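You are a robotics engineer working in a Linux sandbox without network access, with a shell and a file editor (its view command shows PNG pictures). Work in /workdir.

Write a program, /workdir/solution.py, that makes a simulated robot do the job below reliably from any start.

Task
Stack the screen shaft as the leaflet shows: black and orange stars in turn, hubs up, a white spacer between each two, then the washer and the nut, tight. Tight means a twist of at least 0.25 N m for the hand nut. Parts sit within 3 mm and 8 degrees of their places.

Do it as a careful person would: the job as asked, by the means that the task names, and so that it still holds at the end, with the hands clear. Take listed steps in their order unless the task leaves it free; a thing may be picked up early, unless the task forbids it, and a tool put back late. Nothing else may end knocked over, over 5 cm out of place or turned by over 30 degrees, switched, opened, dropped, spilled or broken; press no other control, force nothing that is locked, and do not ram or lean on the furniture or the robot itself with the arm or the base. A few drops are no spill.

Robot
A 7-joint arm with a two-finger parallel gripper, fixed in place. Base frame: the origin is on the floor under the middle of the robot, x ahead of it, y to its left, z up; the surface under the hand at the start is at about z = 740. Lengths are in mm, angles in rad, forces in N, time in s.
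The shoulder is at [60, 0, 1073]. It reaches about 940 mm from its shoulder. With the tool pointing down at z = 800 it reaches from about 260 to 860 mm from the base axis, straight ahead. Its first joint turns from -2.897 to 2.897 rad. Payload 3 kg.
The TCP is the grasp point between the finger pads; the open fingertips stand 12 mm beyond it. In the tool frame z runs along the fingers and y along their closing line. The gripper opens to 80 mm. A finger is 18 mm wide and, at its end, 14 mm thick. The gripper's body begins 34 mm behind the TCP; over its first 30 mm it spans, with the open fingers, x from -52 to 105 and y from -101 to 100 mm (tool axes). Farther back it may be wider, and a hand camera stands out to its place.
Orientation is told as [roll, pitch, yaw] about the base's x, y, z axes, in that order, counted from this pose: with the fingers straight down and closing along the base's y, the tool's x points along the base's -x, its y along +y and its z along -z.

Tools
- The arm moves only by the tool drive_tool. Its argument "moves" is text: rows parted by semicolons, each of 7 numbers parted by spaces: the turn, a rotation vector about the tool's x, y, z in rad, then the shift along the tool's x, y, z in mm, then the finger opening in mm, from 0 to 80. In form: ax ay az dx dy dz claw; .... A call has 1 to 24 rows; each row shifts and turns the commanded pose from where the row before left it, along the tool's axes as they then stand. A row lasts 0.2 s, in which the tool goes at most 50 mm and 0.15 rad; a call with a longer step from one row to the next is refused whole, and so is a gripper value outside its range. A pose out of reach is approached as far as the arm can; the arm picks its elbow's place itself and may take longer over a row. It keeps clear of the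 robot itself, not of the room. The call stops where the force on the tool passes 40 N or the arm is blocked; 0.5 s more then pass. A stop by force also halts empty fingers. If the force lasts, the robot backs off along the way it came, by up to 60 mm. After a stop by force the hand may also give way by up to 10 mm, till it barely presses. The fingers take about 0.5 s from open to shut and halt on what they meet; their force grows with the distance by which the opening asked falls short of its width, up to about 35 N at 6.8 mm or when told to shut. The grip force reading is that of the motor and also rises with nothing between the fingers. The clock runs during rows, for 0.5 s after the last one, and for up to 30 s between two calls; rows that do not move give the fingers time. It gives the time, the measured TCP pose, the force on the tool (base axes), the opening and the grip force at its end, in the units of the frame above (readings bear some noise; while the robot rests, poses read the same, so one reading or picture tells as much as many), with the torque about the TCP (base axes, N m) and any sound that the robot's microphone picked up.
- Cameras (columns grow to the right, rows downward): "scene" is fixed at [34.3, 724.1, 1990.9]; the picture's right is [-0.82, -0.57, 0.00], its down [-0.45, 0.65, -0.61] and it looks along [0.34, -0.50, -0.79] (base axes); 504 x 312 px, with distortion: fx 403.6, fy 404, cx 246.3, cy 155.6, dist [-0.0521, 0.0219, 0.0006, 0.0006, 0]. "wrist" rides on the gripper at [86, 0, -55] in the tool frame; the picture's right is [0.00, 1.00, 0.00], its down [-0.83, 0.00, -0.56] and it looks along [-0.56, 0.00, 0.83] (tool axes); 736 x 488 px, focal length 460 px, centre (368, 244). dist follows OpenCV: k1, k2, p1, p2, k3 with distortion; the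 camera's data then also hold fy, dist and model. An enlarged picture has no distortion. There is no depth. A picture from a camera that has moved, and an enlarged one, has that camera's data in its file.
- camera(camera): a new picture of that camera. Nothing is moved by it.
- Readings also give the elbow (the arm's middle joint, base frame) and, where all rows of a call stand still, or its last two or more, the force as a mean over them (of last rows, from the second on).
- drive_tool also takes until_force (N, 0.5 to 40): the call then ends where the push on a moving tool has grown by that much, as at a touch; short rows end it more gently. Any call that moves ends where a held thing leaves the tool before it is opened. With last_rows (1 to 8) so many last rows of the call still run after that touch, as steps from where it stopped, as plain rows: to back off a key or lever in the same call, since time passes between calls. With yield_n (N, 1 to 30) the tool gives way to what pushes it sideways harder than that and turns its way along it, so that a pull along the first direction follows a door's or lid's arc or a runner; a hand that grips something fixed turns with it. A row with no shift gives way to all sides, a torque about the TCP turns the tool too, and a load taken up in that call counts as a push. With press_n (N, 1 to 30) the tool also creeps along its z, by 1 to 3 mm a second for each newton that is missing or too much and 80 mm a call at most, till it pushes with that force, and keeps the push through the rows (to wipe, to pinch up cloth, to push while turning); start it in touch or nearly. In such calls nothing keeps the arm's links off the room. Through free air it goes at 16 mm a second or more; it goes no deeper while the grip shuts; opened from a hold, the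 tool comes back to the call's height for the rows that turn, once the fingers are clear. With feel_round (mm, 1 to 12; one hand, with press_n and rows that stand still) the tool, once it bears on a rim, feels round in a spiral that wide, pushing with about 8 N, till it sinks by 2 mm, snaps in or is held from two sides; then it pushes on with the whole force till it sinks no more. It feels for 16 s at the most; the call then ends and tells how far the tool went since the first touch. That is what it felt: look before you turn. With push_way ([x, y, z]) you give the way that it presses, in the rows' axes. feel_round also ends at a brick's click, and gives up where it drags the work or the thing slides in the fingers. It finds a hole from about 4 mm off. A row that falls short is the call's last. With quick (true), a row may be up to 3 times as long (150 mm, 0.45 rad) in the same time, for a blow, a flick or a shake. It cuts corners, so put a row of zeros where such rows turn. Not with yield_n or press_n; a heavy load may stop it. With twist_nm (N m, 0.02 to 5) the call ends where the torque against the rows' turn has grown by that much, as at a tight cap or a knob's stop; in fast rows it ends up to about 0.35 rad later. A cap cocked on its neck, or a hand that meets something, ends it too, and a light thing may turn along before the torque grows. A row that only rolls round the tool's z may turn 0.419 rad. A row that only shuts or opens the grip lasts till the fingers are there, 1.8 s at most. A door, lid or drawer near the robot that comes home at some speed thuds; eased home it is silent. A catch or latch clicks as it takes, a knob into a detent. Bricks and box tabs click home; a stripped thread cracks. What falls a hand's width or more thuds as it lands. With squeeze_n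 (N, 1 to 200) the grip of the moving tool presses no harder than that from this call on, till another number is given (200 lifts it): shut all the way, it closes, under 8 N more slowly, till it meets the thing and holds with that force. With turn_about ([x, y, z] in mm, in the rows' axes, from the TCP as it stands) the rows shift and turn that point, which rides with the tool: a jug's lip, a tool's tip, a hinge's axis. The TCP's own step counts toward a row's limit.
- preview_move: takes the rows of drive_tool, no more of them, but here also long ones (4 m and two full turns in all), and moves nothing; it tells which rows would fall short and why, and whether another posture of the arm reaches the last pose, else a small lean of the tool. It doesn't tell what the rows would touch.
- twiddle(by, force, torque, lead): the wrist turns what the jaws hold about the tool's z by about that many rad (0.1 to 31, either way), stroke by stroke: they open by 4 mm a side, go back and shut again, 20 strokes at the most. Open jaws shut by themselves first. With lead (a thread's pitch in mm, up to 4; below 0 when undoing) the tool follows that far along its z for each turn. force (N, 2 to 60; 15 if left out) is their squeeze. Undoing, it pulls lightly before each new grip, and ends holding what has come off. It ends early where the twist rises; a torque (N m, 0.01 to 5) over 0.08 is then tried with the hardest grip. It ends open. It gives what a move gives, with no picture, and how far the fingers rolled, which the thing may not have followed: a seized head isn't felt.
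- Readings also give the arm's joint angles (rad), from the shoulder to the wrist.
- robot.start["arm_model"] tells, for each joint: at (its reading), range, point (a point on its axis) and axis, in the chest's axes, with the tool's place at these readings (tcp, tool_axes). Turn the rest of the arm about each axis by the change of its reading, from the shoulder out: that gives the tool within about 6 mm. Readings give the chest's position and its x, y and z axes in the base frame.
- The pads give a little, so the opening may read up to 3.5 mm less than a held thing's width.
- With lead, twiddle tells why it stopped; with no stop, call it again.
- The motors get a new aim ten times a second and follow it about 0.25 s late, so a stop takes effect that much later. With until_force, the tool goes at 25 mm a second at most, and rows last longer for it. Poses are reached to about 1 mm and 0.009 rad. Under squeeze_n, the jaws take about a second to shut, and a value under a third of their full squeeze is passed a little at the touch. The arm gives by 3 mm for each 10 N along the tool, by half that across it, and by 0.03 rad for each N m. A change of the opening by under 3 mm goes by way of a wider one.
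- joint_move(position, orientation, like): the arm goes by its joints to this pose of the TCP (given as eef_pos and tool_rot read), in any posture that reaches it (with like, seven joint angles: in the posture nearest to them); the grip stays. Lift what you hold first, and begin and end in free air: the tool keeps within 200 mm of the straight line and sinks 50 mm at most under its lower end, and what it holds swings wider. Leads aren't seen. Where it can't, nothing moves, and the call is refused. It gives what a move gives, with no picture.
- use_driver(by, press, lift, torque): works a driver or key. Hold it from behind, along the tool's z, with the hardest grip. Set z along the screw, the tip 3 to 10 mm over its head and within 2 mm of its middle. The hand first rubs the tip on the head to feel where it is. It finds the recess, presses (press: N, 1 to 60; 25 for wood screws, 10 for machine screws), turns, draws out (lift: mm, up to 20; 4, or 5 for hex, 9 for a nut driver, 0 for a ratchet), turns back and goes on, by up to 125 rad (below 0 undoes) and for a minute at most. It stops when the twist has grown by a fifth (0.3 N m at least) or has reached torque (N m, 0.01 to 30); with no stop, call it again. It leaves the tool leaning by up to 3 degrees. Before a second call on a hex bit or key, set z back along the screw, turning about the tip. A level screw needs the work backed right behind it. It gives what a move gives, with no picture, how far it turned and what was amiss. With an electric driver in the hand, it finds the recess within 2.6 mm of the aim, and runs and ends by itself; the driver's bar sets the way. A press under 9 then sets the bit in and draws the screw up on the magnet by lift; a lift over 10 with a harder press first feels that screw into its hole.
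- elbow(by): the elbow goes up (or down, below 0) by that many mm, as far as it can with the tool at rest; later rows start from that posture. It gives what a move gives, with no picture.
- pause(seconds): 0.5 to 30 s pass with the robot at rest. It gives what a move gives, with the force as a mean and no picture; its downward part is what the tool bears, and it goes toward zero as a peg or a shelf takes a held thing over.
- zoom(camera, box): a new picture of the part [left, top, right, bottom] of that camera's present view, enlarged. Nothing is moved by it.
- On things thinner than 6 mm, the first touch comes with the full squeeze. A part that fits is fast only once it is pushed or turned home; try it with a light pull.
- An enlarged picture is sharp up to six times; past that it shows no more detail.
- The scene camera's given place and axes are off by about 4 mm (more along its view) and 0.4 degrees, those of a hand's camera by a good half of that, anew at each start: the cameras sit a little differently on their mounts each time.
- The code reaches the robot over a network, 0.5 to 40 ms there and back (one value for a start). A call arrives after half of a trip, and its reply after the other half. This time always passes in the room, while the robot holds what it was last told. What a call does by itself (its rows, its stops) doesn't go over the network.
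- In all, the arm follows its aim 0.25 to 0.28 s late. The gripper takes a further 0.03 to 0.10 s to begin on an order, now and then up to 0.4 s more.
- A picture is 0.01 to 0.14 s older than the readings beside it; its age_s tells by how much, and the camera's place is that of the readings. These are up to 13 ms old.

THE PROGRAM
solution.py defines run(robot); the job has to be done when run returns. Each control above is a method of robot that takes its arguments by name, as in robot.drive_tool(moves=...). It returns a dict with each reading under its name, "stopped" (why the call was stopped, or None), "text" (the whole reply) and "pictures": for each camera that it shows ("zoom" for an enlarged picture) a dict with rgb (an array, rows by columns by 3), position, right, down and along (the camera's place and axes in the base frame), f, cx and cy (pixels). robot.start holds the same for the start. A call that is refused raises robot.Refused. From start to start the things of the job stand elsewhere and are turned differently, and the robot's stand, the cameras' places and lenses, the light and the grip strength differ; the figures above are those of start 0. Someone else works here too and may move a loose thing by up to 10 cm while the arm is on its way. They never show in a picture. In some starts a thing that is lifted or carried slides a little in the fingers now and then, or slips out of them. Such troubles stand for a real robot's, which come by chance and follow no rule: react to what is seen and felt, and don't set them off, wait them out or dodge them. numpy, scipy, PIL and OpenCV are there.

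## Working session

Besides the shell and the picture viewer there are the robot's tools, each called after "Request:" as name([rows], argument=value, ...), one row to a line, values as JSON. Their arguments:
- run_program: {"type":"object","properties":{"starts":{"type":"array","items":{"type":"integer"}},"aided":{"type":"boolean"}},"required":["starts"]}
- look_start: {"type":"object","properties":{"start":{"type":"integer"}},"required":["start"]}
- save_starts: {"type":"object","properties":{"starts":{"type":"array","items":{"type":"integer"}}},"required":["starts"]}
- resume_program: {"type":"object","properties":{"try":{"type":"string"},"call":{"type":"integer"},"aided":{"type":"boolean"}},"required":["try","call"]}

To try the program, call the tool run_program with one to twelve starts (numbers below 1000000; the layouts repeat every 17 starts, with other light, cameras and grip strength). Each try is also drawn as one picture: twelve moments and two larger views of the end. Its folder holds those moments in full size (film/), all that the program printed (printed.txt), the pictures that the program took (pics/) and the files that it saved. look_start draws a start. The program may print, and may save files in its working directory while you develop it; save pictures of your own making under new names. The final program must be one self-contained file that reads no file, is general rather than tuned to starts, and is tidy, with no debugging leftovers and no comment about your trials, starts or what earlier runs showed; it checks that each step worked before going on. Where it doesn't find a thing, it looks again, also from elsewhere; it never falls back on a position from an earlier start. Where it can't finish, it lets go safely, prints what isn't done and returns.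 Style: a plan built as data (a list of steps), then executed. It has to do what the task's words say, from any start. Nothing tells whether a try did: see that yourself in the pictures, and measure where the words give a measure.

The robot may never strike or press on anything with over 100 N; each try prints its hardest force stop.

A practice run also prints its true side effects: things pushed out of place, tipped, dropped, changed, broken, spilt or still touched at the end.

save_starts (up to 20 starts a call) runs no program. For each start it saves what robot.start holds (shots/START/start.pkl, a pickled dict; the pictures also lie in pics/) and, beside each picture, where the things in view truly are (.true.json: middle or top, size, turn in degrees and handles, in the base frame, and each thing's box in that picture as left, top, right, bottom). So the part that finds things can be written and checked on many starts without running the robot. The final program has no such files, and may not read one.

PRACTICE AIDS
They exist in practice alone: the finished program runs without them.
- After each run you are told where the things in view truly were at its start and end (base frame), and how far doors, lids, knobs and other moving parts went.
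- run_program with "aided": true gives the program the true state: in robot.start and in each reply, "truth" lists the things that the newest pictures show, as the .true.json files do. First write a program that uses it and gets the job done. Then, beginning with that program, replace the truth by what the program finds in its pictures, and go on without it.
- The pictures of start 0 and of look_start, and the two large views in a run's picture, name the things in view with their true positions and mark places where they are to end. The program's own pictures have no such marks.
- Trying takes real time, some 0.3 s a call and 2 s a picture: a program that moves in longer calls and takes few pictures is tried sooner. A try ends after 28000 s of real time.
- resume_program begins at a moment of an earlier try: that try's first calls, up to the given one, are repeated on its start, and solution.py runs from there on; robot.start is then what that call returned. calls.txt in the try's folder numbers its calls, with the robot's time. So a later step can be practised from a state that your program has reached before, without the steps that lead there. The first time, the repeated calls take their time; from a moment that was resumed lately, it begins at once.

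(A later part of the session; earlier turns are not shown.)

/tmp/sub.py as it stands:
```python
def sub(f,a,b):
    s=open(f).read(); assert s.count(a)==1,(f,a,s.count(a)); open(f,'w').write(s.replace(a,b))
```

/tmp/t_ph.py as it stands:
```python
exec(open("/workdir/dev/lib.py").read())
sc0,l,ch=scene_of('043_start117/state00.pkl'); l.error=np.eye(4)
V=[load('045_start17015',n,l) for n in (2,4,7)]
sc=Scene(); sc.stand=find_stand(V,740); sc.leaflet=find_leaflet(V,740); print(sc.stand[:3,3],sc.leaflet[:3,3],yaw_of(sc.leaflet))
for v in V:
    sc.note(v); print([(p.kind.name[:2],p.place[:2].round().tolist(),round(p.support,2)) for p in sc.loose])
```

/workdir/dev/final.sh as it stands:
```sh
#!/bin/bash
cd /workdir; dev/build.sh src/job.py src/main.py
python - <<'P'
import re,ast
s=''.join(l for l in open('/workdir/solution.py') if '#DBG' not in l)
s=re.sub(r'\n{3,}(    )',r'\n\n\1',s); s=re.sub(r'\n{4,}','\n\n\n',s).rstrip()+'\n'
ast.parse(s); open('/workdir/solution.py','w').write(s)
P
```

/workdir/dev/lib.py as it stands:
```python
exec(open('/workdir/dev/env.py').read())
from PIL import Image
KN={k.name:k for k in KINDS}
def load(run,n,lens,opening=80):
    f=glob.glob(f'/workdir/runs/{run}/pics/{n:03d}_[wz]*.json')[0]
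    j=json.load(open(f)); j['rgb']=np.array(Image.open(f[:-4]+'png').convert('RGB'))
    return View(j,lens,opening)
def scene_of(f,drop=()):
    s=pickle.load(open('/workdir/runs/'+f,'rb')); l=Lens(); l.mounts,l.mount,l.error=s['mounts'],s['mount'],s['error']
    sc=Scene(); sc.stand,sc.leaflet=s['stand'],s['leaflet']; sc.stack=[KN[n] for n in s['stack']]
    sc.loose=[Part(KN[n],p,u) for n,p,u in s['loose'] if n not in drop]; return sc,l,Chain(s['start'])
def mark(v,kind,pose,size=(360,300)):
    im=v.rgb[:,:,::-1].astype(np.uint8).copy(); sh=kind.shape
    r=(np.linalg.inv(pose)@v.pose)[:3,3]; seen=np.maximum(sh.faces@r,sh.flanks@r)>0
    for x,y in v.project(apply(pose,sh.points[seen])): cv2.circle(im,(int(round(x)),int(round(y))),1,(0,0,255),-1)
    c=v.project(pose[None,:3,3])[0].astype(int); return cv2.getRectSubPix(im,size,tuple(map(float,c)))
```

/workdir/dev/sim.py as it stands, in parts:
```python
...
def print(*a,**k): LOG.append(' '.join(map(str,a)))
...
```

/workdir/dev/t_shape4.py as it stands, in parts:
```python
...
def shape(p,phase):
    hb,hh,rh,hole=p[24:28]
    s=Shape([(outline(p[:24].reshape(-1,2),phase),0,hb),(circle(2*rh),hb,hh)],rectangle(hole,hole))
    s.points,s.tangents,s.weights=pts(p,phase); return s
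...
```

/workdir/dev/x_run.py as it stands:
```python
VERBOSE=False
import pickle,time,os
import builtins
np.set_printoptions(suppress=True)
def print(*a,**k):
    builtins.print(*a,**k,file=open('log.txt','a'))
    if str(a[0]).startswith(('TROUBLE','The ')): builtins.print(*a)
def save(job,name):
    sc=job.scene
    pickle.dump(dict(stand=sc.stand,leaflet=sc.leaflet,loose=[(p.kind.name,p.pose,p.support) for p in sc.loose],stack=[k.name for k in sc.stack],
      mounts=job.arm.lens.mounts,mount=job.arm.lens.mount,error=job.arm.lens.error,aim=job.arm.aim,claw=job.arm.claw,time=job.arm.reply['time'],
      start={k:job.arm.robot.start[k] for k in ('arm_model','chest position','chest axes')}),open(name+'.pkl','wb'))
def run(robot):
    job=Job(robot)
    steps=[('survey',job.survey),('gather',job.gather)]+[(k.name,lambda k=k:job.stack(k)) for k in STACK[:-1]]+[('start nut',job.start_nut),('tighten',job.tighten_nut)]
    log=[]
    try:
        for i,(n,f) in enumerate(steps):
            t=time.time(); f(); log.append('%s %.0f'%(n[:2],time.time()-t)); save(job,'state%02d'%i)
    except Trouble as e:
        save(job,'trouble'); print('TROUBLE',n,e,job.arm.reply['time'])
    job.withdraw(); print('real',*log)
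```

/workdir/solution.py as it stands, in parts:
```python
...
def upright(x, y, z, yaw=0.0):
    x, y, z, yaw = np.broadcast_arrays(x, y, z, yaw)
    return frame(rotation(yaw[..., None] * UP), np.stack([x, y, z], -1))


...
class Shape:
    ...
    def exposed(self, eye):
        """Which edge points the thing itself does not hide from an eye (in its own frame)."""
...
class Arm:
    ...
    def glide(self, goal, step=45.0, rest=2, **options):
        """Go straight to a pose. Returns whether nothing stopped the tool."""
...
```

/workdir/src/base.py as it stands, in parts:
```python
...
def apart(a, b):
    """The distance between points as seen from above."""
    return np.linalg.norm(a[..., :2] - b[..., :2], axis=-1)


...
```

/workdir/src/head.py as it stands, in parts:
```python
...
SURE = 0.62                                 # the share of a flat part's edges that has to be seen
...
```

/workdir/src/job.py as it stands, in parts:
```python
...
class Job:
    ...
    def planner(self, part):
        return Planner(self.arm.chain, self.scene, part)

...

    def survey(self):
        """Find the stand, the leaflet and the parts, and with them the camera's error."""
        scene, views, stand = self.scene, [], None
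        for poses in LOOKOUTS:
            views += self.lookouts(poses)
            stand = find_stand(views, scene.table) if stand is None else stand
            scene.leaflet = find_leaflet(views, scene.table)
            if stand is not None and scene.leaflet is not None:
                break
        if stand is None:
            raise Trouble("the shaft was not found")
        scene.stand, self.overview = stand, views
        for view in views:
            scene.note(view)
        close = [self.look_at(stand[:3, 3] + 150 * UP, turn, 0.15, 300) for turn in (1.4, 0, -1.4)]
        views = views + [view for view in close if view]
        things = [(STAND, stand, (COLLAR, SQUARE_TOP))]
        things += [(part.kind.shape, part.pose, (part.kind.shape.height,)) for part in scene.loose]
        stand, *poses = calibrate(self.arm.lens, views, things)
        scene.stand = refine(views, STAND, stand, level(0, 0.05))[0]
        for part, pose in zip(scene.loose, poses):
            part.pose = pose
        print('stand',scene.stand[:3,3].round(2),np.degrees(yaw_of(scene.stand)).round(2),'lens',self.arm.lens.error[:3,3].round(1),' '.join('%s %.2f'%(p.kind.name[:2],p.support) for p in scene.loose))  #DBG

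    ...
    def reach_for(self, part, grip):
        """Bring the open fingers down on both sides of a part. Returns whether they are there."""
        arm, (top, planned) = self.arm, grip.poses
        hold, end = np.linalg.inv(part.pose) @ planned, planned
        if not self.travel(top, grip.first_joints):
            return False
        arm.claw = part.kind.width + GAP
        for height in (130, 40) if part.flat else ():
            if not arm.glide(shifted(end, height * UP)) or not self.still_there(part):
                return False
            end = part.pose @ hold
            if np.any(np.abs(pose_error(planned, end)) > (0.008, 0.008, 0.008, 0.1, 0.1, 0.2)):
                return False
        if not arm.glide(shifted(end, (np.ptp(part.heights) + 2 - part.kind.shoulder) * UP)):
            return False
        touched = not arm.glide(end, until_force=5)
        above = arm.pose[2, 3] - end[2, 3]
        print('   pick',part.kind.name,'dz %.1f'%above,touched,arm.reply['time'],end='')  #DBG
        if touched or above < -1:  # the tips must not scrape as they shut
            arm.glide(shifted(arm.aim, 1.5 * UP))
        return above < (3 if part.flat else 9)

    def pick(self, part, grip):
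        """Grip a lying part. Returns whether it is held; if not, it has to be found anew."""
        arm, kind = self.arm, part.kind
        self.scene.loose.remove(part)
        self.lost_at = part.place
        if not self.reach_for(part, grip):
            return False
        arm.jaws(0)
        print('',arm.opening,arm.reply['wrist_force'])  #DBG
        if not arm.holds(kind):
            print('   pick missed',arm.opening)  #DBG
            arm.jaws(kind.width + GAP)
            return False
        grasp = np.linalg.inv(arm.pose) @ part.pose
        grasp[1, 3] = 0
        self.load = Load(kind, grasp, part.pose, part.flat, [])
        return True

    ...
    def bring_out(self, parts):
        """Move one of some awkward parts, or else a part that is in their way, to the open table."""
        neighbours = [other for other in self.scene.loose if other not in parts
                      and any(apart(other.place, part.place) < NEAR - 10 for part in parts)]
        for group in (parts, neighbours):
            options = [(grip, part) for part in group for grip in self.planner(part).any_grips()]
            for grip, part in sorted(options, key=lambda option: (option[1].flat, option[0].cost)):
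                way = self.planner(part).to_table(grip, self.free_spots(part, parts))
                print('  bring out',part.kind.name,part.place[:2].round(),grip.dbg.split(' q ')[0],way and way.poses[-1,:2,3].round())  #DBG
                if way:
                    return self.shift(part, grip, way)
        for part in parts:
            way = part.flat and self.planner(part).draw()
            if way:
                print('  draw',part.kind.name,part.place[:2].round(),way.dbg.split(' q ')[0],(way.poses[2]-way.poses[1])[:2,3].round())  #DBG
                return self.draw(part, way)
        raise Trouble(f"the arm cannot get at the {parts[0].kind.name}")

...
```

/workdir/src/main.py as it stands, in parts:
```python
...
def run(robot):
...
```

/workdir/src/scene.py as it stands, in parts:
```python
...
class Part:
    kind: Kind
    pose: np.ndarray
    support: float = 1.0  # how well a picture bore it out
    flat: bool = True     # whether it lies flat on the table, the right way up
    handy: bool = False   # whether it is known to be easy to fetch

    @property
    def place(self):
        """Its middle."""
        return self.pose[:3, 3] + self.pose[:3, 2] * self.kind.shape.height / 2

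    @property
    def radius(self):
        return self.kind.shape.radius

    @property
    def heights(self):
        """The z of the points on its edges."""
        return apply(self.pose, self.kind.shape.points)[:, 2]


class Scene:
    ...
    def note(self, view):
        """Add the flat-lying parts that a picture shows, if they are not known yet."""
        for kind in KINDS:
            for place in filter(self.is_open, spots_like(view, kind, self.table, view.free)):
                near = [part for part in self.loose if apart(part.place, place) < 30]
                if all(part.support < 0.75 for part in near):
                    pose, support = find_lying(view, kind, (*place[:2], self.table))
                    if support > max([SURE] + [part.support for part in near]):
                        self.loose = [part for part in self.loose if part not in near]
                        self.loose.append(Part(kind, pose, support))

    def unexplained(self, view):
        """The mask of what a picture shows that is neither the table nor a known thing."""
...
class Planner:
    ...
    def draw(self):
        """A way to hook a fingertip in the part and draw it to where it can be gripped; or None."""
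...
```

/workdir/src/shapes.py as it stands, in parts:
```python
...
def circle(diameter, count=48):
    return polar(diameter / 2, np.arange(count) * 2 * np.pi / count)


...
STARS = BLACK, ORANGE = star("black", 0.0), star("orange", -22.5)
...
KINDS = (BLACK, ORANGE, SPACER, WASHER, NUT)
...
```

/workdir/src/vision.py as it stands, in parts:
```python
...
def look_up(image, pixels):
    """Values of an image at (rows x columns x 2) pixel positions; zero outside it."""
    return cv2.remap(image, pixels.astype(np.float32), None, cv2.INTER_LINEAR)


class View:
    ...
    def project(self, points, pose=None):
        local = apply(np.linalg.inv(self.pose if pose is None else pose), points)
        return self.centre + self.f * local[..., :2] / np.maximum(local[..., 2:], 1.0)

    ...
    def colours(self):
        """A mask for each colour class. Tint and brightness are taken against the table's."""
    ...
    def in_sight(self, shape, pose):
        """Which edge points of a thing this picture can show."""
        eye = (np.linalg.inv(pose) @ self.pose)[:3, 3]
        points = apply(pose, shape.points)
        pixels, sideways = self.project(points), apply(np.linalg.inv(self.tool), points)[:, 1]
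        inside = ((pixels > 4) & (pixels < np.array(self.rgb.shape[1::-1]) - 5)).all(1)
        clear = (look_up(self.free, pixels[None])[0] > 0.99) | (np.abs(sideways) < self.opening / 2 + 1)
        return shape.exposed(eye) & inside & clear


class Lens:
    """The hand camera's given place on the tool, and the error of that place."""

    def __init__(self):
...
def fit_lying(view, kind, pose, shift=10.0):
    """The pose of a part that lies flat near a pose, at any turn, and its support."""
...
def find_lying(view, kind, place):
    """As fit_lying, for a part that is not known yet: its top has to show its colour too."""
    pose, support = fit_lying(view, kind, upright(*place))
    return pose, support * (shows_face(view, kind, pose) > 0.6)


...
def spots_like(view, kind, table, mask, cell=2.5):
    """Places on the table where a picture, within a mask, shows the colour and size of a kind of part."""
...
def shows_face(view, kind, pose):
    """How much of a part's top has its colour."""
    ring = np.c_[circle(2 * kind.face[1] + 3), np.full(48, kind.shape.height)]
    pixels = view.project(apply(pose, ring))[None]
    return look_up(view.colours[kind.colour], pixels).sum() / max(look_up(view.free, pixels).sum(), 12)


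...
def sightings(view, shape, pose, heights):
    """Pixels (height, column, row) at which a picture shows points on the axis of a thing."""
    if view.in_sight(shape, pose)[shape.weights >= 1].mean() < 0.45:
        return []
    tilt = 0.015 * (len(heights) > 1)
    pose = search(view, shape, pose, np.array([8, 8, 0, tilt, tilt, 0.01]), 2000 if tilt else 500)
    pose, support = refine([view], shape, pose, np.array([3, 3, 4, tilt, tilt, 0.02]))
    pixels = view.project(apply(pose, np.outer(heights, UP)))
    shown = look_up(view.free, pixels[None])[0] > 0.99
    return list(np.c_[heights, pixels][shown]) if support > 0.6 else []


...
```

View /tmp/s.png

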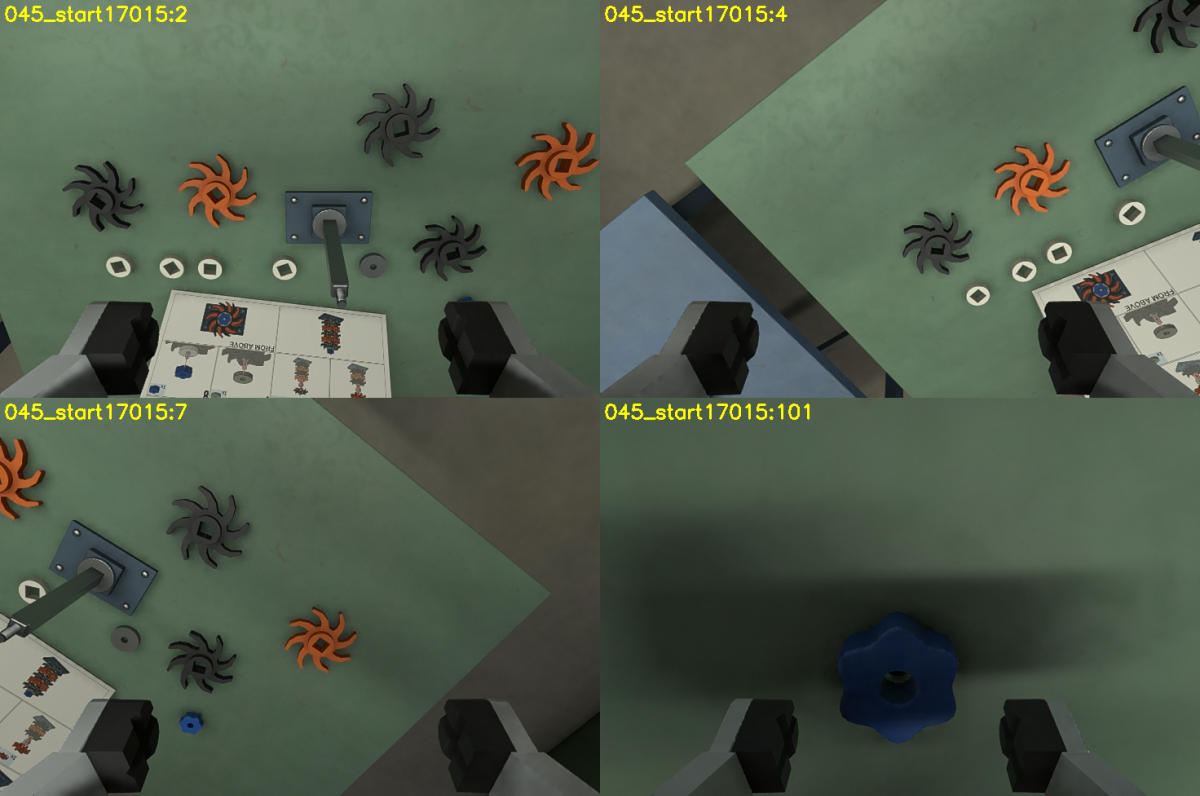

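```bash
cd /workdir; cat > /tmp/t_ph2.py <<'E'
import os; os.environ['OMP_NUM_THREADS']=os.environ['OPENBLAS_NUM_THREADS']='1'
exec(open("/workdir/dev/lib.py").read())
from multiprocessing import Pool
cv2.setNumThreads(1)
sc0,l,ch=scene_of('043_start117/state00.pkl'); l.error=np.eye(4)
TR={}
for d in sorted(glob.glob('/workdir/runs/0[34][378]_*/state00.pkl')): TR[int(d.split('start')[1].split('/')[0])%17]=d.split('runs/')[1]
for d in sorted(glob.glob('/workdir/runs/032_*/state00.pkl')): TR.setdefault(int(d.split('start')[1].split('/')[0])%17,d.split('runs/')[1])
def f(run):
    sc=scene_of(TR[int(run.split('start')[1])%17])[0]; out=[]
    for g in sorted(glob.glob(f'/workdir/runs/{run}/pics/*_wrist.png'))[1:4]:
        v=load(run,int(g.split('/')[-1][:3]),l)
        for kind in KINDS:
            for place in filter(sc.is_open,spots_like(v,kind,740,v.free)):
                true=[p for p in sc.loose if p.kind is kind and apart(p.place,place)<25]
                if true and kind in STARS: continue
                pose,s=find_lying(v,kind,(*place[:2],740)); share=v.in_sight(kind.shape,pose)[kind.shape.weights>=1].mean()
                ring=v.project(pose[:3,3]+np.c_[circle(2*kind.shape.radius+24),np.full(48,5)])[None]
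                out.append((run,kind.name,bool(true),place[:2],s,share,look_up(v.colours['table'],ring).mean(),look_up(v.free,ring).mean()))
    return out
runs=[d.split('/')[-1] for p in ('037','038','043','044','045') for d in sorted(glob.glob(f'/workdir/runs/{p}_*'))]
with Pool(2) as p: R=sum(p.map(f,runs,1),[])
pickle.dump(R,open('/tmp/ph.pkl','wb'))
F=sorted([r for r in R if not r[2]],key=lambda r:-r[4]); print(len(runs),len(R),len(F))
for r in F[:14]: print('false',r[0],r[1],r[3],np.round(r[4:],2))
T=sorted([r for r in R if r[2] and r[4]>SURE],key=lambda r:r[6]); print(len(T),np.percentile([r[4] for r in T],(0,1,5,50)),np.percentile([r[5] for r in T],(0,1,5,50)),np.percentile([r[6] for r in T],(0,1,5,50)))
E
time python /tmp/t_ph2.py
```

```text
60 3508 2756
false 038_start86 washer [730.  -97.5] [0.7  0.45 0.54 0.54]
false 043_start100 orange star [ 635. -115.] [0.65 0.48 0.54 0.54]
false 037_start37 washer [767.5 -85. ] [0.65 0.72 0.63 0.63]
false 045_start17015 nut [ 952.5 -600. ] [0.63 0.35 0.48 0.56]
false 043_start103 washer [ 730.  -102.5] [0.62 0.39 0.5  0.5 ]
false 044_start139 washer [772.5 -80. ] [0.62 0.74 0.67 0.67]
false 044_start139 washer [ 787.5 -297.5] [0.62 1.   1.   1.  ]
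false 038_start57 washer [ 742.5 -232.5] [0.61 1.   1.   1.  ]
false 045_start500004 washer [ 747.5 -172.5] [0.6 1.  1.  1. ]
false 037_start45 nut [ 952.5 -592.5] [0.6  0.38 0.48 0.57]
false 045_start17013 nut [ 857.5 -650. ] [0.6  0.37 0.4  0.65]
false 044_start139 washer [ 787.5 -295. ] [0.59 1.   1.   1.  ]
false 038_start86 washer [ 700.  -297.5] [0.59 1.   1.   1.  ]
false 043_start108 washer [ 742.5 -230. ] [0.59 1.   1.   1.  ]
733 [0.62 0.67 0.74 0.98] [0.4  0.56 1.   1.  ] [0.5  0.62 0.84 1.  ]
real	8m40.448s
user	16m3.369s
sys	0m7.185s
```

```bash
cd /workdir; python - <<'E'
exec(open('/tmp/sub.py').read())
sub('src/scene.py','''    support: float = 1.0  # how well a picture bore it out
    flat: bool = True     # whether it lies flat on the table, the right way up
    handy: bool = False   # whether it is known to be easy to fetch
''','''    support: float = 1.0    # how well a picture bore it out
    flat: bool = True       # whether it lies flat on the table, the right way up
    handy: bool = False     # whether it is known to be easy to fetch
    glimpsed: bool = False  # whether it is known from one far picture alone
''')
sub('src/scene.py','''                        self.loose.append(Part(kind, pose, support))

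    def unexplained''','''                        self.loose.append(Part(kind, pose, support, glimpsed=True))

    def unexplained''')
sub('src/job.py','''    def survey(self):
''','''    def forget(self, part):
        """Count a part as missing, to be looked for first where it was."""
        self.scene.loose.remove(part)
        self.lost_at = part.place

    def survey(self):
''')
sub('src/job.py','''        self.scene.loose.remove(part)
        self.lost_at = part.place
        if not self.reach_for''','''        self.forget(part)
        if not self.reach_for''')
sub('src/job.py','''        self.scene.loose.remove(part)
        self.lost_at = part.place + (end - touch)[:3, 3]
''','''        self.forget(part)
''')
sub('src/job.py','''        for part in parts:
            way = part.flat and self.planner(part).draw()
''','''        for part in parts:
            if part.glimpsed:  # it may be something else: a closer look will tell
                print('  doubt',part.kind.name,part.place[:2].round())  #DBG
                return self.forget(part)
            way = part.flat and self.planner(part).draw()
''')
E
dev/build.sh src/job.py dev/x_run.py
python - <<'E'
exec(open('/tmp/sub.py').read())
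sub('src/vision.py','''        return shape.exposed(eye) & inside & clear
''','''        return shape.exposed(eye) & inside & clear

    def share_in_sight(self, shape, pose):
        """How much of a thing's upper edges this picture can show."""
        return self.in_sight(shape, pose)[shape.weights >= 1].mean()
''')
sub('src/vision.py','''    """As fit_lying, for a part that is not known yet: its top has to show its colour too."""
    pose, support = fit_lying(view, kind, upright(*place))
    return pose, support * (shows_face(view, kind, pose) > 0.6)
''','''    """As fit_lying, for a part that is not known yet: most of it has to be in sight, in its colour."""
    pose, support = fit_lying(view, kind, upright(*place))
    plain = view.share_in_sight(kind.shape, pose) > 0.5 and shows_face(view, kind, pose) > 0.6
    return pose, support * plain
''')
sub('src/vision.py','''    if view.in_sight(shape, pose)[shape.weights >= 1].mean() < 0.45:''','''    if view.share_in_sight(shape, pose) < 0.45:''')
E
python /tmp/t_ph.py | tail -1 | tr -d '\n' | sed 's/np.float64//g'; grep -c share_in_sight solution.py
```

```text
[('bl', [651.0, -339.0], (0.91)), ('bl', [528.0, 154.0], (0.85)), ('bl', [752.0, 270.0], (0.88)), ('or', [640.0, -141.0], (0.93)), ('or', [587.0, 421.0], (0.94)), ('sp', [790.0, -167.0], (0.99)), ('sp', [786.0, -335.0], (0.99)), ('sp', [788.0, -237.0], (0.99)), ('sp', [791.0, -30.0], (0.99)), ('wa', [788.0, 134.0], (0.84)), ('nu', [881.0, 324.0], (0.96))]0
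```

Request:
run_program(starts=[17015])

```text
start 17015: the program ran to its end; ended at 863 s after 421 calls; force stops 2, the hardest at 40 N; side effects: none; picture: runs/046_start17015/film.png
truly, at the start (base frame, mm): screen star middle [527.0, 156.0, 752.0], turned -76.0 degrees; star spacer middle [791.0, -28.0, 748.0], turned -69.0 degrees; screen star middle [640.0, -140.0, 752.0], turned -55.0 degrees; star spacer middle [790.0, -165.0, 748.0], turned -96.0 degrees; screen star middle [651.0, -337.0, 752.0], turned -132.0 degrees; star spacer middle [788.0, -236.0, 748.0], turned -63.0 degrees; screen star middle [586.0, 425.0, 752.0], turned -92.0 degrees; star spacer middle [786.0, -333.0, 748.0], turned -77.0 degrees; screen star middle [752.0, 273.0, 752.0], turned -70.0 degrees; end washer middle [788.0, 137.0, 745.0], turned -87.0 degrees; hand nut middle [881.0, 326.0, 750.0], turned -130.0 degrees
truly, at the end (base frame, mm): screen star middle [690.0, 50.0, 786.0], turned -91.0 degrees; star spacer middle [690.0, 50.0, 885.0], turned -91.0 degrees; screen star middle [690.0, 50.0, 826.0], turned -1.0 degrees; screen star middle [690.0, 50.0, 865.0], turned -91.0 degrees; screen star middle [690.0, 50.0, 905.0], turned -92.0 degrees; screen star middle [690.0, 50.0, 945.0], turned -93.0 degrees; end washer middle [691.0, 50.0, 962.0], turned -103.0 degrees; hand nut middle [690.0, 50.0, 977.0], turned 141.0 degrees; leaflet middle [968.0, -51.0, 873.0], turned -98.0 degrees
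The nut slipped from the fingers.
The spacer slipped from the fingers.
The nut holds 0.53 N m, 0.8 mm from its place.
```

```bash
cd /workdir; head -32 runs/046_start17015/log.txt | cut -c1-200
```

```text
   calib n 52 mad 0.07 max 1.3 [-0.1  0.2  0.2  0.3]
stand [690.55  50.1  739.46] -0.13 lens [ 0.2  1.5 -2.3] bl 0.91 bl 0.85 bl 0.88 or 0.93 or 0.94 sp 0.99 sp 0.99 sp 0.99 sp 0.99 wa 0.84 nu 0.63 nu 0.96
  bring out washer [789. 137.] room 1.33 slack 0.57 swing 4 cost 0.51 yaw -0.00 lean 0.00 [454. 345.]
   look washer [ 8.  -2.8] 0.16 63.4
   identify washer [820.  92. 747.] flat 0.95 0.72
  bring out spacer [792. -28.] room 0.66 slack 0.64 swing 6 cost 3.71 yaw -3.12 lean 0.30 [480. 313.]
   t 102.6 [789.4, -27.1, 754.4] err [0.0, 0.0, 0.0, 0.0, 0.0, 0.0] F [-0.2, -0.1, 1.3] T [-0.02, 0.0, 0.02] w 62.0 stopped in row 3: the force on the tool passed its limit at 40 N (the readings are f
   pick spacer dz -1.7 True 102.6 43.1 [-1.2, 0.7, -0.3]
  bring out washer [820.  91.] room 0.52 slack 0.47 swing 6 cost 4.56 yaw 2.62 lean 0.30 [425. 441.]
   pick washer dz -0.1 False 137.6 49.2 [0.5, 0.5, 0.3]
  bring out black star [753. 274.] room 3.30 slack 0.76 swing 0 cost 0.00 yaw 1.23 lean 0.00 [325. 272.]
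   pick black star dz -0.9 False 168.9 45.2 [0.2, 0.6, -0.2]
  bring out nut [882. 326.] room 3.66 slack 0.32 swing 0 cost 2.59 yaw 2.97 lean 0.85 [776. 375.]
   pick nut dz -1.8 False 195.1 39.7 [0.6, 0.3, -0.1]
  bring out nut [780. 375.] room 5.96 slack 0.60 swing 0 cost 0.93 yaw 3.07 lean 0.30 [695. 331.]
   pick nut dz -0.7 False 220.3 39.4 [-0.6, 0.6, 0.2]
The nut slipped from the fingers.
   SLIP 222.2 [778.8, 373.7, 804.9] 0.2 18.7 None leg 0
  doubt nut [ 954. -600.]
   identify nut [780. 369. 753.] flat 0.96 0.59
  bring out nut [780. 369.] room 5.91 slack 0.61 swing 0 cost 0.93 yaw 3.04 lean 0.30 [695. 331.]
   pick nut dz -0.1 False 262.9 39.5 [0.8, 0.4, 0.0]
  fetch black star [528. 157.] room 2.45 slack 0.61 swing 0 cost 0.00 yaw 1.12 lean 0.00 817.0
   pick black star dz -0.1 False 285.8 45.4 [0.4, 0.6, -0.2]
   t 298.8 [691.9, 51.7, 953.5] err [1.0, 1.3, 0.5, 2.8, 0.2, 0.6] F [0.7, -0.1, 0.4] T [-0.02, 0.02, 0.01] w 64.4 None ['heard: thud']
   seat black star [ 0.   0.2 -0. ] 0.81 0.8
  fetch spacer [ 791. -166.] room 1.40 slack 0.71 swing 0 cost 1.10 yaw -0.46 lean 0.00 894.0
   t 314.2 [792.1, -166.3, 752.4] err [0.0, 0.0, 0.0, 0.0, 0.0, 0.0] F [0.4, 0.8, -0.1] T [-0.03, -0.02, -0.01] w 62.1 stopped in row 3: the force on the tool passed its limit at 40 N (the readings ar
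   pick spacer dz -1.6 True 314.2 42.9 [-0.3, -0.1, 0.4]
   thread spacer None [  1.8   0.1 213.3] 200 [-1.3, 1.1, 1.5]
   thread spacer {'press_n': 6, 'yield_n': 2} [  1.2  -0.4 200. ] 200 [-0.1, -0.2, -0.7]
   t 330.0 [692.2, 49.5, 953.2] err [-0.2, 0.4, 0.2, 0.0, 0.0, 0.0] F [-0.8, 1.1, 0.5] T [0.01, 0.01, -0.01] w 62.2 None ['heard: thud']
```

```bash
cd /workdir; python - <<'E'
exec(open('/tmp/sub.py').read())
sub('src/job.py','''touched = not arm.glide(end, until_force=5)''','''touched = not arm.glide(end, step=2, until_force=5)''')
E
dev/final.sh; wc -l solution.py; awk 'length>110' solution.py; grep -n -E "print|dbg|DBG|VERBOSE|pickle|truth" solution.py; diff bak/src_044/solution.py solution.py; mkdir -p bak/src_047; cp src/*.py solution.py bak/src_047; md5sum solution.py
```

```text
1725 solution.py
1461:            print(f"The {self.load.kind.name} slipped from the fingers.")
1685:            print(f"The nut holds {twist:.2f} N m, {gap:.1f} mm from its place.")
1723:        print(f"Stopped: {trouble}")
1724:        print("Not done: " + "; ".join(step[0] for step in PLAN[done:]))
463a464,467
>     def share_in_sight(self, shape, pose):
>         """How much of a thing's upper edges this picture can show."""
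>         return self.in_sight(shape, pose)[shape.weights >= 1].mean()
> 
624c628
<     """As fit_lying, for a part that is not known yet: its top has to show its colour too."""
---
>     """As fit_lying, for a part that is not known yet: most of it has to be in sight, in its colour."""
626c630,631
<     return pose, support * (shows_face(view, kind, pose) > 0.6)
---
>     plain = view.share_in_sight(kind.shape, pose) > 0.5 and shows_face(view, kind, pose) > 0.6
>     return pose, support * plain
756c761
<     if view.in_sight(shape, pose)[shape.weights >= 1].mean() < 0.45:
---
>     if view.share_in_sight(shape, pose) < 0.45:
820,822c825,828
<     support: float = 1.0  # how well a picture bore it out
<     flat: bool = True     # whether it lies flat on the table, the right way up
<     handy: bool = False   # whether it is known to be easy to fetch
---
>     support: float = 1.0    # how well a picture bore it out
>     flat: bool = True       # whether it lies flat on the table, the right way up
>     handy: bool = False     # whether it is known to be easy to fetch
>     glimpsed: bool = False  # whether it is known from one far picture alone
896c902
<                         self.loose.append(Part(kind, pose, support))
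---
>                         self.loose.append(Part(kind, pose, support, glimpsed=True))
1341a1348,1352
>     def forget(self, part):
>         """Count a part as missing, to be looked for first where it was."""
>         self.scene.loose.remove(part)
>         self.lost_at = part.place
> 
1415c1426
<         touched = not arm.glide(end, until_force=5)
---
>         touched = not arm.glide(end, step=2, until_force=5)
1424,1425c1435
<         self.scene.loose.remove(part)
<         self.lost_at = part.place
---
>         self.forget(part)
1518,1519c1528
<         self.scene.loose.remove(part)
<         self.lost_at = part.place + (end - touch)[:3, 3]
---
>         self.forget(part)
1539a1549,1550
>             if part.glimpsed:  # it may be something else: a closer look will tell
>                 return self.forget(part)
66d1f7c658e5e818243f919810eda9a6  solution.py
```

Request:
run_program(starts=[34015,34013,34000,34001,34002,34003,34004,34005,34006,34007,34008,34009])

```text
start 34015: the program ran to its end; ended at 724 s after 321 calls; force stops 0; side effects: none; picture: runs/047_start34015/film.png
truly, at the start (base frame, mm): screen star middle [528.0, 156.0, 752.0], turned -76.0 degrees; star spacer middle [791.0, -28.0, 748.0], turned -69.0 degrees; screen star middle [640.0, -140.0, 752.0], turned -55.0 degrees; star spacer middle [790.0, -166.0, 748.0], turned -96.0 degrees; screen star middle [651.0, -337.0, 752.0], turned -132.0 degrees; star spacer middle [788.0, -236.0, 748.0], turned -63.0 degrees; screen star middle [586.0, 425.0, 752.0], turned -92.0 degrees; star spacer middle [786.0, -333.0, 748.0], turned -77.0 degrees; screen star middle [752.0, 273.0, 752.0], turned -70.0 degrees; end washer middle [788.0, 136.0, 745.0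], turned -87.0 degrees; hand nut middle [881.0, 326.0, 750.0], turned -130.0 degrees
truly, at the end (base frame, mm): screen star middle [690.0, 50.0, 786.0], turned -89.0 degrees; screen star middle [690.0, 50.0, 826.0], turned 0.0 degrees; screen star middle [690.0, 50.0, 865.0], turned -91.0 degrees; screen star middle [690.0, 50.0, 905.0], turned -92.0 degrees; screen star middle [690.0, 50.0, 945.0], turned -92.0 degrees; end washer middle [690.0, 50.0, 962.0], turned -89.0 degrees; hand nut middle [690.0, 50.0, 977.0], turned 144.0 degrees; leaflet middle [968.0, -51.0, 873.0], turned -98.0 degrees
The nut holds 0.54 N m, 0.6 mm from its place.

start 34013: the program ran to its end; ended at 724 s after 336 calls; force stops 0; side effects: none; picture: runs/047_start34013/film.png
truly, at the start (base frame, mm): screen star middle [481.0, 125.0, 752.0], turned -59.0 degrees; star spacer middle [618.0, -160.0, 748.0], turned -90.0 degrees; screen star middle [461.0, -150.0, 752.0], turned -74.0 degrees; star spacer middle [743.0, -202.0, 748.0], turned -45.0 degrees; screen star middle [539.0, -340.0, 752.0], turned -113.0 degrees; star spacer middle [715.0, -297.0, 748.0], turned -23.0 degrees; screen star middle [512.0, 381.0, 752.0], turned -81.0 degrees; star spacer middle [855.0, -347.0, 748.0], turned -87.0 degrees; screen star middle [759.0, 245.0, 752.0], turned -73.0 degrees; end washer middle [799.0, 90.0, 745.0], turned -95.0 degrees; hand nut middle [737.0, 405.0, 750.0], turned -121.0 degrees
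truly, at the end (base frame, mm): screen star middle [640.0, 0.0, 786.0], turned -90.0 degrees; screen star middle [640.0, 0.0, 826.0], turned -89.0 degrees; screen star middle [640.0, 0.0, 945.0], turned -92.0 degrees; screen star middle [640.0, 0.0, 905.0], turned -91.0 degrees; screen star middle [640.0, 0.0, 865.0], turned -91.0 degrees; end washer middle [639.0, 1.0, 962.0], turned -96.0 degrees; hand nut middle [640.0, 0.0, 977.0], turned 144.0 degrees; leaflet middle [955.0, -90.0, 873.0], turned -86.0 degrees
The nut holds 0.58 N m, 0.3 mm from its place.

start 34000: the program ran to its end; ended at 665 s after 297 calls; force stops 0; side effects: none; picture: runs/047_start34000/film.png
truly, at the start (base frame, mm): screen star middle [501.0, 127.0, 752.0], turned -73.0 degrees; star spacer middle [750.0, -174.0, 748.0], turned -60.0 degrees; screen star middle [514.0, -230.0, 752.0], turned -83.0 degrees; star spacer middle [667.0, -204.0, 748.0], turned -134.0 degrees; screen star middle [494.0, -434.0, 752.0], turned -90.0 degrees; star spacer middle [658.0, -349.0, 748.0], turned -57.0 degrees; screen star middle [533.0, 317.0, 752.0], turned -76.0 degrees; star spacer middle [787.0, -429.0, 748.0], turned -121.0 degrees; screen star middle [710.0, 180.0, 752.0], turned -40.0 degrees; end washer middle [721.0, -68.0, 745.0], turned -63.0 degrees; hand nut middle [763.0, 312.0, 750.0], turned -85.0 degrees
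truly, at the end (base frame, mm): screen star middle [590.0, -51.0, 786.0], turned -90.0 degrees; star spacer middle [590.0, -50.0, 925.0], turned -92.0 degrees; screen star middle [589.0, -50.0, 826.0], turned -90.0 degrees; star spacer middle [590.0, -50.0, 806.0], turned -90.0 degrees; screen star middle [590.0, -50.0, 945.0], turned -92.0 degrees; screen star middle [590.0, -50.0, 905.0], turned -91.0 degrees; screen star middle [590.0, -50.0, 865.0], turned -90.0 degrees; end washer middle [590.0, -50.0, 962.0], turned -69.0 degrees; hand nut middle [590.0, -50.0, 977.0], turned -155.0 degrees; leaflet middle [912.0, -12.0, 873.0], turned -90.0 degrees
The nut holds 0.48 N m, 0.5 mm from its place.

start 34001: the program ran to its end; ended at 694 s after 319 calls; force stops 0; side effects: none; picture: runs/047_start34001/film.png
truly, at the start (base frame, mm): screen star middle [420.0, 165.0, 752.0], turned -85.0 degrees; star spacer middle [729.0, -102.0, 748.0], turned -57.0 degrees; screen star middle [540.0, -190.0, 752.0], turned -55.0 degrees; star spacer middle [679.0, -221.0, 748.0], turned -101.0 degrees; screen star middle [469.0, -373.0, 752.0], turned -102.0 degrees; star spacer middle [699.0, -300.0, 748.0], turned -161.0 degrees; screen star middle [478.0, 374.0, 752.0], turned -83.0 degrees; star spacer middle [623.0, -392.0, 748.0], turned -116.0 degrees; screen star middle [701.0, 249.0, 752.0], turned -11.0 degrees; end washer middle [735.0, 66.0, 745.0], turned -94.0 degrees; hand nut middle [798.0, 364.0, 750.0], turned -93.0 degrees
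truly, at the end (base frame, mm): screen star middle [590.0, 0.0, 786.0], turned -90.0 degrees; screen star middle [590.0, 0.0, 826.0], turned -1.0 degrees; star spacer middle [590.0, 0.0, 806.0], turned -90.0 degrees; screen star middle [590.0, 0.0, 945.0], turned -92.0 degrees; star spacer middle [590.0, 0.0, 885.0], turned 178.0 degrees; screen star middle [590.0, 0.0, 905.0], turned -92.0 degrees; screen star middle [590.0, 0.0, 865.0], turned -1.0 degrees; end washer middle [591.0, -1.0, 962.0], turned -96.0 degrees; hand nut middle [590.0, 0.0, 977.0], turned -160.0 degrees; leaflet middle [881.0, -91.0, 873.0], turned -92.0 degrees
The spacer slipped from the fingers.
The nut holds 0.51 N m, 0.8 mm from its place.

start 34002: the program ran to its end; ended at 647 s after 295 calls; force stops 0; side effects: none; picture: runs/047_start34002/film.png
truly, at the start (base frame, mm): screen star middle [458.0, 81.0, 752.0], turned -44.0 degrees; star spacer middle [593.0, -225.0, 748.0], turned -66.0 degrees; screen star middle [417.0, -258.0, 752.0], turned -132.0 degrees; star spacer middle [739.0, -230.0, 748.0], turned -144.0 degrees; screen star middle [466.0, -493.0, 752.0], turned 101.0 degrees; star spacer middle [580.0, -315.0, 748.0], turned -62.0 degrees; screen star middle [433.0, 281.0, 752.0], turned -52.0 degrees; star spacer middle [653.0, -529.0, 748.0], turned -112.0 degrees; screen star middle [693.0, 104.0, 752.0], turned -58.0 degrees; end washer middle [712.0, -56.0, 745.0], turned -101.0 degrees; hand nut middle [768.0, 266.0, 750.0], turned -117.0 degrees
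truly, at the end (base frame, mm): screen star middle [590.0, -100.0, 786.0], turned -90.0 degrees; screen star middle [590.0, -100.0, 826.0], turned -91.0 degrees; screen star middle [590.0, -100.0, 945.0], turned 178.0 degrees; screen star middle [590.0, -100.0, 905.0], turned -92.0 degrees; screen star middle [590.0, -100.0, 866.0], turned -91.0 degrees; end washer middle [590.0, -100.0, 962.0], turned -98.0 degrees; hand nut middle [590.0, -100.0, 977.0], turned -143.0 degrees; leaflet middle [919.0, -54.0, 873.0], turned -89.0 degrees
The nut holds 0.48 N m, 0.2 mm from its place.

start 34003: the program ran to its end; ended at 774 s after 351 calls; force stops 0; side effects: none; picture: runs/047_start34003/film.png
truly, at the start (base frame, mm): screen star middle [484.0, 96.0, 752.0], turned -77.0 degrees; star spacer middle [768.0, -83.0, 748.0], turned -1.0 degrees; screen star middle [590.0, -240.0, 752.0], turned -55.0 degrees; star spacer middle [806.0, -198.0, 748.0], turned -125.0 degrees; screen star middle [519.0, -433.0, 752.0], turned -125.0 degrees; star spacer middle [781.0, -295.0, 748.0], turned -79.0 degrees; screen star middle [474.0, 326.0, 752.0], turned -93.0 degrees; star spacer middle [864.0, -342.0, 748.0], turned -115.0 degrees; screen star middle [753.0, 182.0, 752.0], turned -43.0 degrees; end washer middle [811.0, 32.0, 745.0], turned -58.0 degrees; hand nut middle [802.0, 360.0, 750.0], turned 13.0 degrees
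truly, at the end (base frame, mm): screen star middle [640.0, -50.0, 786.0], turned -90.0 degrees; screen star middle [640.0, -50.0, 826.0], turned 0.0 degrees; star spacer middle [640.0, -50.0, 885.0], turned -91.0 degrees; screen star middle [640.0, -50.0, 945.0], turned -92.0 degrees; screen star middle [640.0, -50.0, 905.0], turned 179.0 degrees; screen star middle [640.0, -50.0, 865.0], turned -91.0 degrees; end washer middle [639.0, -50.0, 962.0], turned -59.0 degrees; hand nut middle [640.0, -50.0, 977.0], turned -35.0 degrees; leaflet middle [968.0, -59.0, 873.0], turned -89.0 degrees
The nut holds 0.51 N m, 0.0 mm from its place.

start 34004: the program ran to its end; ended at 781 s after 362 calls; force stops 0; side effects: none; picture: runs/047_start34004/film.png
truly, at the start (base frame, mm): screen star middle [528.0, 70.0, 752.0], turned 54.0 degrees; star spacer middle [835.0, -89.0, 748.0], turned 132.0 degrees; screen star middle [629.0, -189.0, 752.0], turned -107.0 degrees; star spacer middle [865.0, -189.0, 748.0], turned -116.0 degrees; screen star middle [662.0, -384.0, 752.0], turned 96.0 degrees; star spacer middle [800.0, -291.0, 748.0], turned -31.0 degrees; screen star middle [608.0, 382.0, 752.0], turned -76.0 degrees; star spacer middle [781.0, -413.0, 748.0], turned -58.0 degrees; screen star middle [810.0, 249.0, 752.0], turned -6.0 degrees; end washer middle [857.0, 11.0, 745.0], turned -2.0 degrees; hand nut middle [732.0, 417.0, 750.0], turned -104.0 degrees
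truly, at the end (base frame, mm): screen star middle [690.0, 0.0, 786.0], turned 0.0 degrees; star spacer middle [690.0, 0.0, 846.0], turned 179.0 degrees; screen star middle [690.0, 0.0, 826.0], turned -90.0 degrees; star spacer middle [690.0, 0.0, 925.0], turned -92.0 degrees; screen star middle [690.0, 0.0, 945.0], turned 89.0 degrees; screen star middle [690.0, 0.0, 905.0], turned -91.0 degrees; screen star middle [690.0, 0.0, 866.0], turned -1.0 degrees; end washer middle [689.0, 0.0, 962.0], turned 5.0 degrees; hand nut middle [690.0, 0.0, 977.0], turned -152.0 degrees; leaflet middle [1019.0, -18.0, 873.0], turned -91.0 degrees
The washer slipped from the fingers.
The nut holds 0.56 N m, 0.1 mm from its place.

start 34005: the program ran to its end; ended at 921 s after 415 calls; force stops 0; side effects: none; picture: runs/047_start34005/film.png
truly, at the start (base frame, mm): screen star middle [448.0, 202.0, 752.0], turned -100.0 degrees; star spacer middle [705.0, 21.0, 748.0], turned -63.0 degrees; screen star middle [444.0, -135.0, 752.0], turned -54.0 degrees; star spacer middle [614.0, -161.0, 748.0], turned -111.0 degrees; screen star middle [502.0, -333.0, 752.0], turned -121.0 degrees; star spacer middle [709.0, -242.0, 748.0], turned -47.0 degrees; screen star middle [535.0, 416.0, 752.0], turned -106.0 degrees; star spacer middle [807.0, -213.0, 748.0], turned -76.0 degrees; screen star middle [712.0, 295.0, 752.0], turned 79.0 degrees; end washer middle [680.0, 92.0, 745.0], turned -90.0 degrees; hand nut middle [746.0, 448.0, 750.0], turned -104.0 degrees
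truly, at the end (base frame, mm): screen star middle [590.0, 50.0, 786.0], turned -90.0 degrees; screen star middle [590.0, 49.0, 826.0], turned 0.0 degrees; screen star middle [590.0, 50.0, 945.0], turned -92.0 degrees; star spacer middle [590.0, 50.0, 846.0], turned -2.0 degrees; screen star middle [590.0, 50.0, 905.0], turned 179.0 degrees; screen star middle [590.0, 50.0, 866.0], turned 89.0 degrees; end washer middle [589.0, 49.0, 962.0], turned -92.0 degrees; hand nut middle [590.0, 50.0, 977.0], turned -90.0 degrees; leaflet middle [919.0, 50.0, 873.0], turned -90.0 degrees
The nut slipped from the fingers.
The spacer slipped from the fingers.
The nut holds 0.52 N m, 0.2 mm from its place.

start 34006: the program ran to its end; ended at 642 s after 294 calls; force stops 0; side effects: none; picture: runs/047_start34006/film.png
truly, at the start (base frame, mm): screen star middle [450.0, 11.0, 752.0], turned 89.0 degrees; star spacer middle [608.0, -296.0, 748.0], turned -95.0 degrees; screen star middle [461.0, -265.0, 752.0], turned -38.0 degrees; star spacer middle [740.0, -230.0, 748.0], turned -158.0 degrees; screen star middle [450.0, -480.0, 752.0], turned 45.0 degrees; star spacer middle [687.0, -302.0, 748.0], turned -13.0 degrees; screen star middle [499.0, 245.0, 752.0], turned -69.0 degrees; star spacer middle [802.0, -366.0, 748.0], turned -116.0 degrees; screen star middle [701.0, 122.0, 752.0], turned -51.0 degrees; end washer middle [726.0, -71.0, 745.0], turned -36.0 degrees; hand nut middle [703.0, 290.0, 750.0], turned -113.0 degrees
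truly, at the end (base frame, mm): screen star middle [590.0, -100.0, 786.0], turned 90.0 degrees; screen star middle [590.0, -100.0, 826.0], turned 0.0 degrees; screen star middle [590.0, -100.0, 945.0], turned 88.0 degrees; screen star middle [590.0, -100.0, 905.0], turned -91.0 degrees; screen star middle [590.0, -100.0, 865.0], turned -92.0 degrees; end washer middle [590.0, -100.0, 962.0], turned -37.0 degrees; hand nut middle [590.0, -100.0, 977.0], turned -155.0 degrees; leaflet middle [919.0, -58.0, 873.0], turned -91.0 degrees
The nut holds 0.50 N m, 0.8 mm from its place.

start 34007: the program ran to its end; ended at 633 s after 277 calls; force stops 0; side effects: none; picture: runs/047_start34007/film.png
truly, at the start (base frame, mm): screen star middle [532.0, 41.0, 752.0], turned 131.0 degrees; star spacer middle [721.0, -241.0, 748.0], turned -78.0 degrees; screen star middle [567.0, -283.0, 752.0], turned -57.0 degrees; star spacer middle [711.0, -323.0, 748.0], turned -135.0 degrees; screen star middle [526.0, -460.0, 752.0], turned 95.0 degrees; star spacer middle [672.0, -450.0, 748.0], turned -12.0 degrees; screen star middle [616.0, 302.0, 752.0], turned -76.0 degrees; star spacer middle [744.0, -484.0, 748.0], turned -122.0 degrees; screen star middle [847.0, 124.0, 752.0], turned -29.0 degrees; end washer middle [759.0, -108.0, 745.0], turned -114.0 degrees; hand nut middle [703.0, 164.0, 750.0], turned 167.0 degrees
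truly, at the end (base frame, mm): screen star middle [640.0, -100.0, 786.0], turned 91.0 degrees; screen star middle [640.0, -101.0, 826.0], turned -1.0 degrees; screen star middle [640.0, -100.0, 945.0], turned 87.0 degrees; screen star middle [640.0, -100.0, 905.0], turned -92.0 degrees; screen star middle [640.0, -100.0, 865.0], turned -1.0 degrees; end washer middle [640.0, -101.0, 962.0], turned -118.0 degrees; hand nut middle [640.0, -100.0, 977.0], turned 86.0 degrees; leaflet middle [932.0, -198.0, 873.0], turned -98.0 degrees
The nut holds 0.51 N m, 0.1 mm from its place.

start 34008: the program ran to its end; ended at 703 s after 320 calls; force stops 0; side effects: none; picture: runs/047_start34008/film.png
truly, at the start (base frame, mm): screen star middle [519.0, 130.0, 752.0], turned -105.0 degrees; star spacer middle [686.0, -198.0, 748.0], turned -100.0 degrees; screen star middle [539.0, -218.0, 752.0], turned -86.0 degrees; star spacer middle [758.0, -272.0, 748.0], turned -119.0 degrees; screen star middle [541.0, -425.0, 752.0], turned -137.0 degrees; star spacer middle [663.0, -284.0, 748.0], turned -61.0 degrees; screen star middle [575.0, 328.0, 752.0], turned -105.0 degrees; star spacer middle [756.0, -474.0, 748.0], turned -84.0 degrees; screen star middle [755.0, 160.0, 752.0], turned -178.0 degrees; end washer middle [767.0, 15.0, 745.0], turned -110.0 degrees; hand nut middle [803.0, 315.0, 750.0], turned -69.0 degrees
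truly, at the end (base frame, mm): screen star middle [640.0, -50.0, 786.0], turned -90.0 degrees; screen star middle [639.0, -49.0, 826.0], turned -90.0 degrees; screen star middle [640.0, -50.0, 945.0], turned -93.0 degrees; screen star middle [640.0, -50.0, 905.0], turned 178.0 degrees; screen star middle [640.0, -50.0, 865.0], turned 179.0 degrees; end washer middle [639.0, -50.0, 962.0], turned -114.0 degrees; hand nut middle [640.0, -50.0, 977.0], turned -157.0 degrees; leaflet middle [943.0, -4.0, 873.0], turned -91.0 degrees
The orange star slipped from the fingers.
The nut holds 0.51 N m, 0.8 mm from its place.

start 34009: the program ran to its end; ended at 673 s after 307 calls; force stops 0; side effects: none; picture: runs/047_start34009/film.png
truly, at the start (base frame, mm): screen star middle [483.0, 116.0, 752.0], turned -96.0 degrees; star spacer middle [715.0, -192.0, 748.0], turned -46.0 degrees; screen star middle [483.0, -184.0, 752.0], turned -53.0 degrees; star spacer middle [745.0, -273.0, 748.0], turned -115.0 degrees; screen star middle [527.0, -445.0, 752.0], turned -92.0 degrees; star spacer middle [862.0, -329.0, 748.0], turned -154.0 degrees; screen star middle [480.0, 307.0, 752.0], turned -103.0 degrees; star spacer middle [826.0, -437.0, 748.0], turned -58.0 degrees; screen star middle [698.0, 152.0, 752.0], turned -59.0 degrees; end washer middle [757.0, -43.0, 745.0], turned -53.0 degrees; hand nut middle [730.0, 326.0, 750.0], turned -87.0 degrees
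truly, at the end (base frame, mm): screen star middle [640.0, -50.0, 865.0], turned -90.0 degrees; screen star middle [640.0, -50.0, 826.0], turned -1.0 degrees; screen star middle [640.0, -50.0, 945.0], turned -92.0 degrees; screen star middle [640.0, -50.0, 905.0], turned 179.0 degrees; screen star middle [640.0, -51.0, 786.0], turned -90.0 degrees; end washer middle [640.0, -51.0, 962.0], turned -55.0 degrees; hand nut middle [640.0, -50.0, 977.0], turned -160.0 degrees; leaflet middle [965.0, -45.0, 873.0], turned -91.0 degrees
The nut holds 0.61 N m, 0.7 mm from its place.
```

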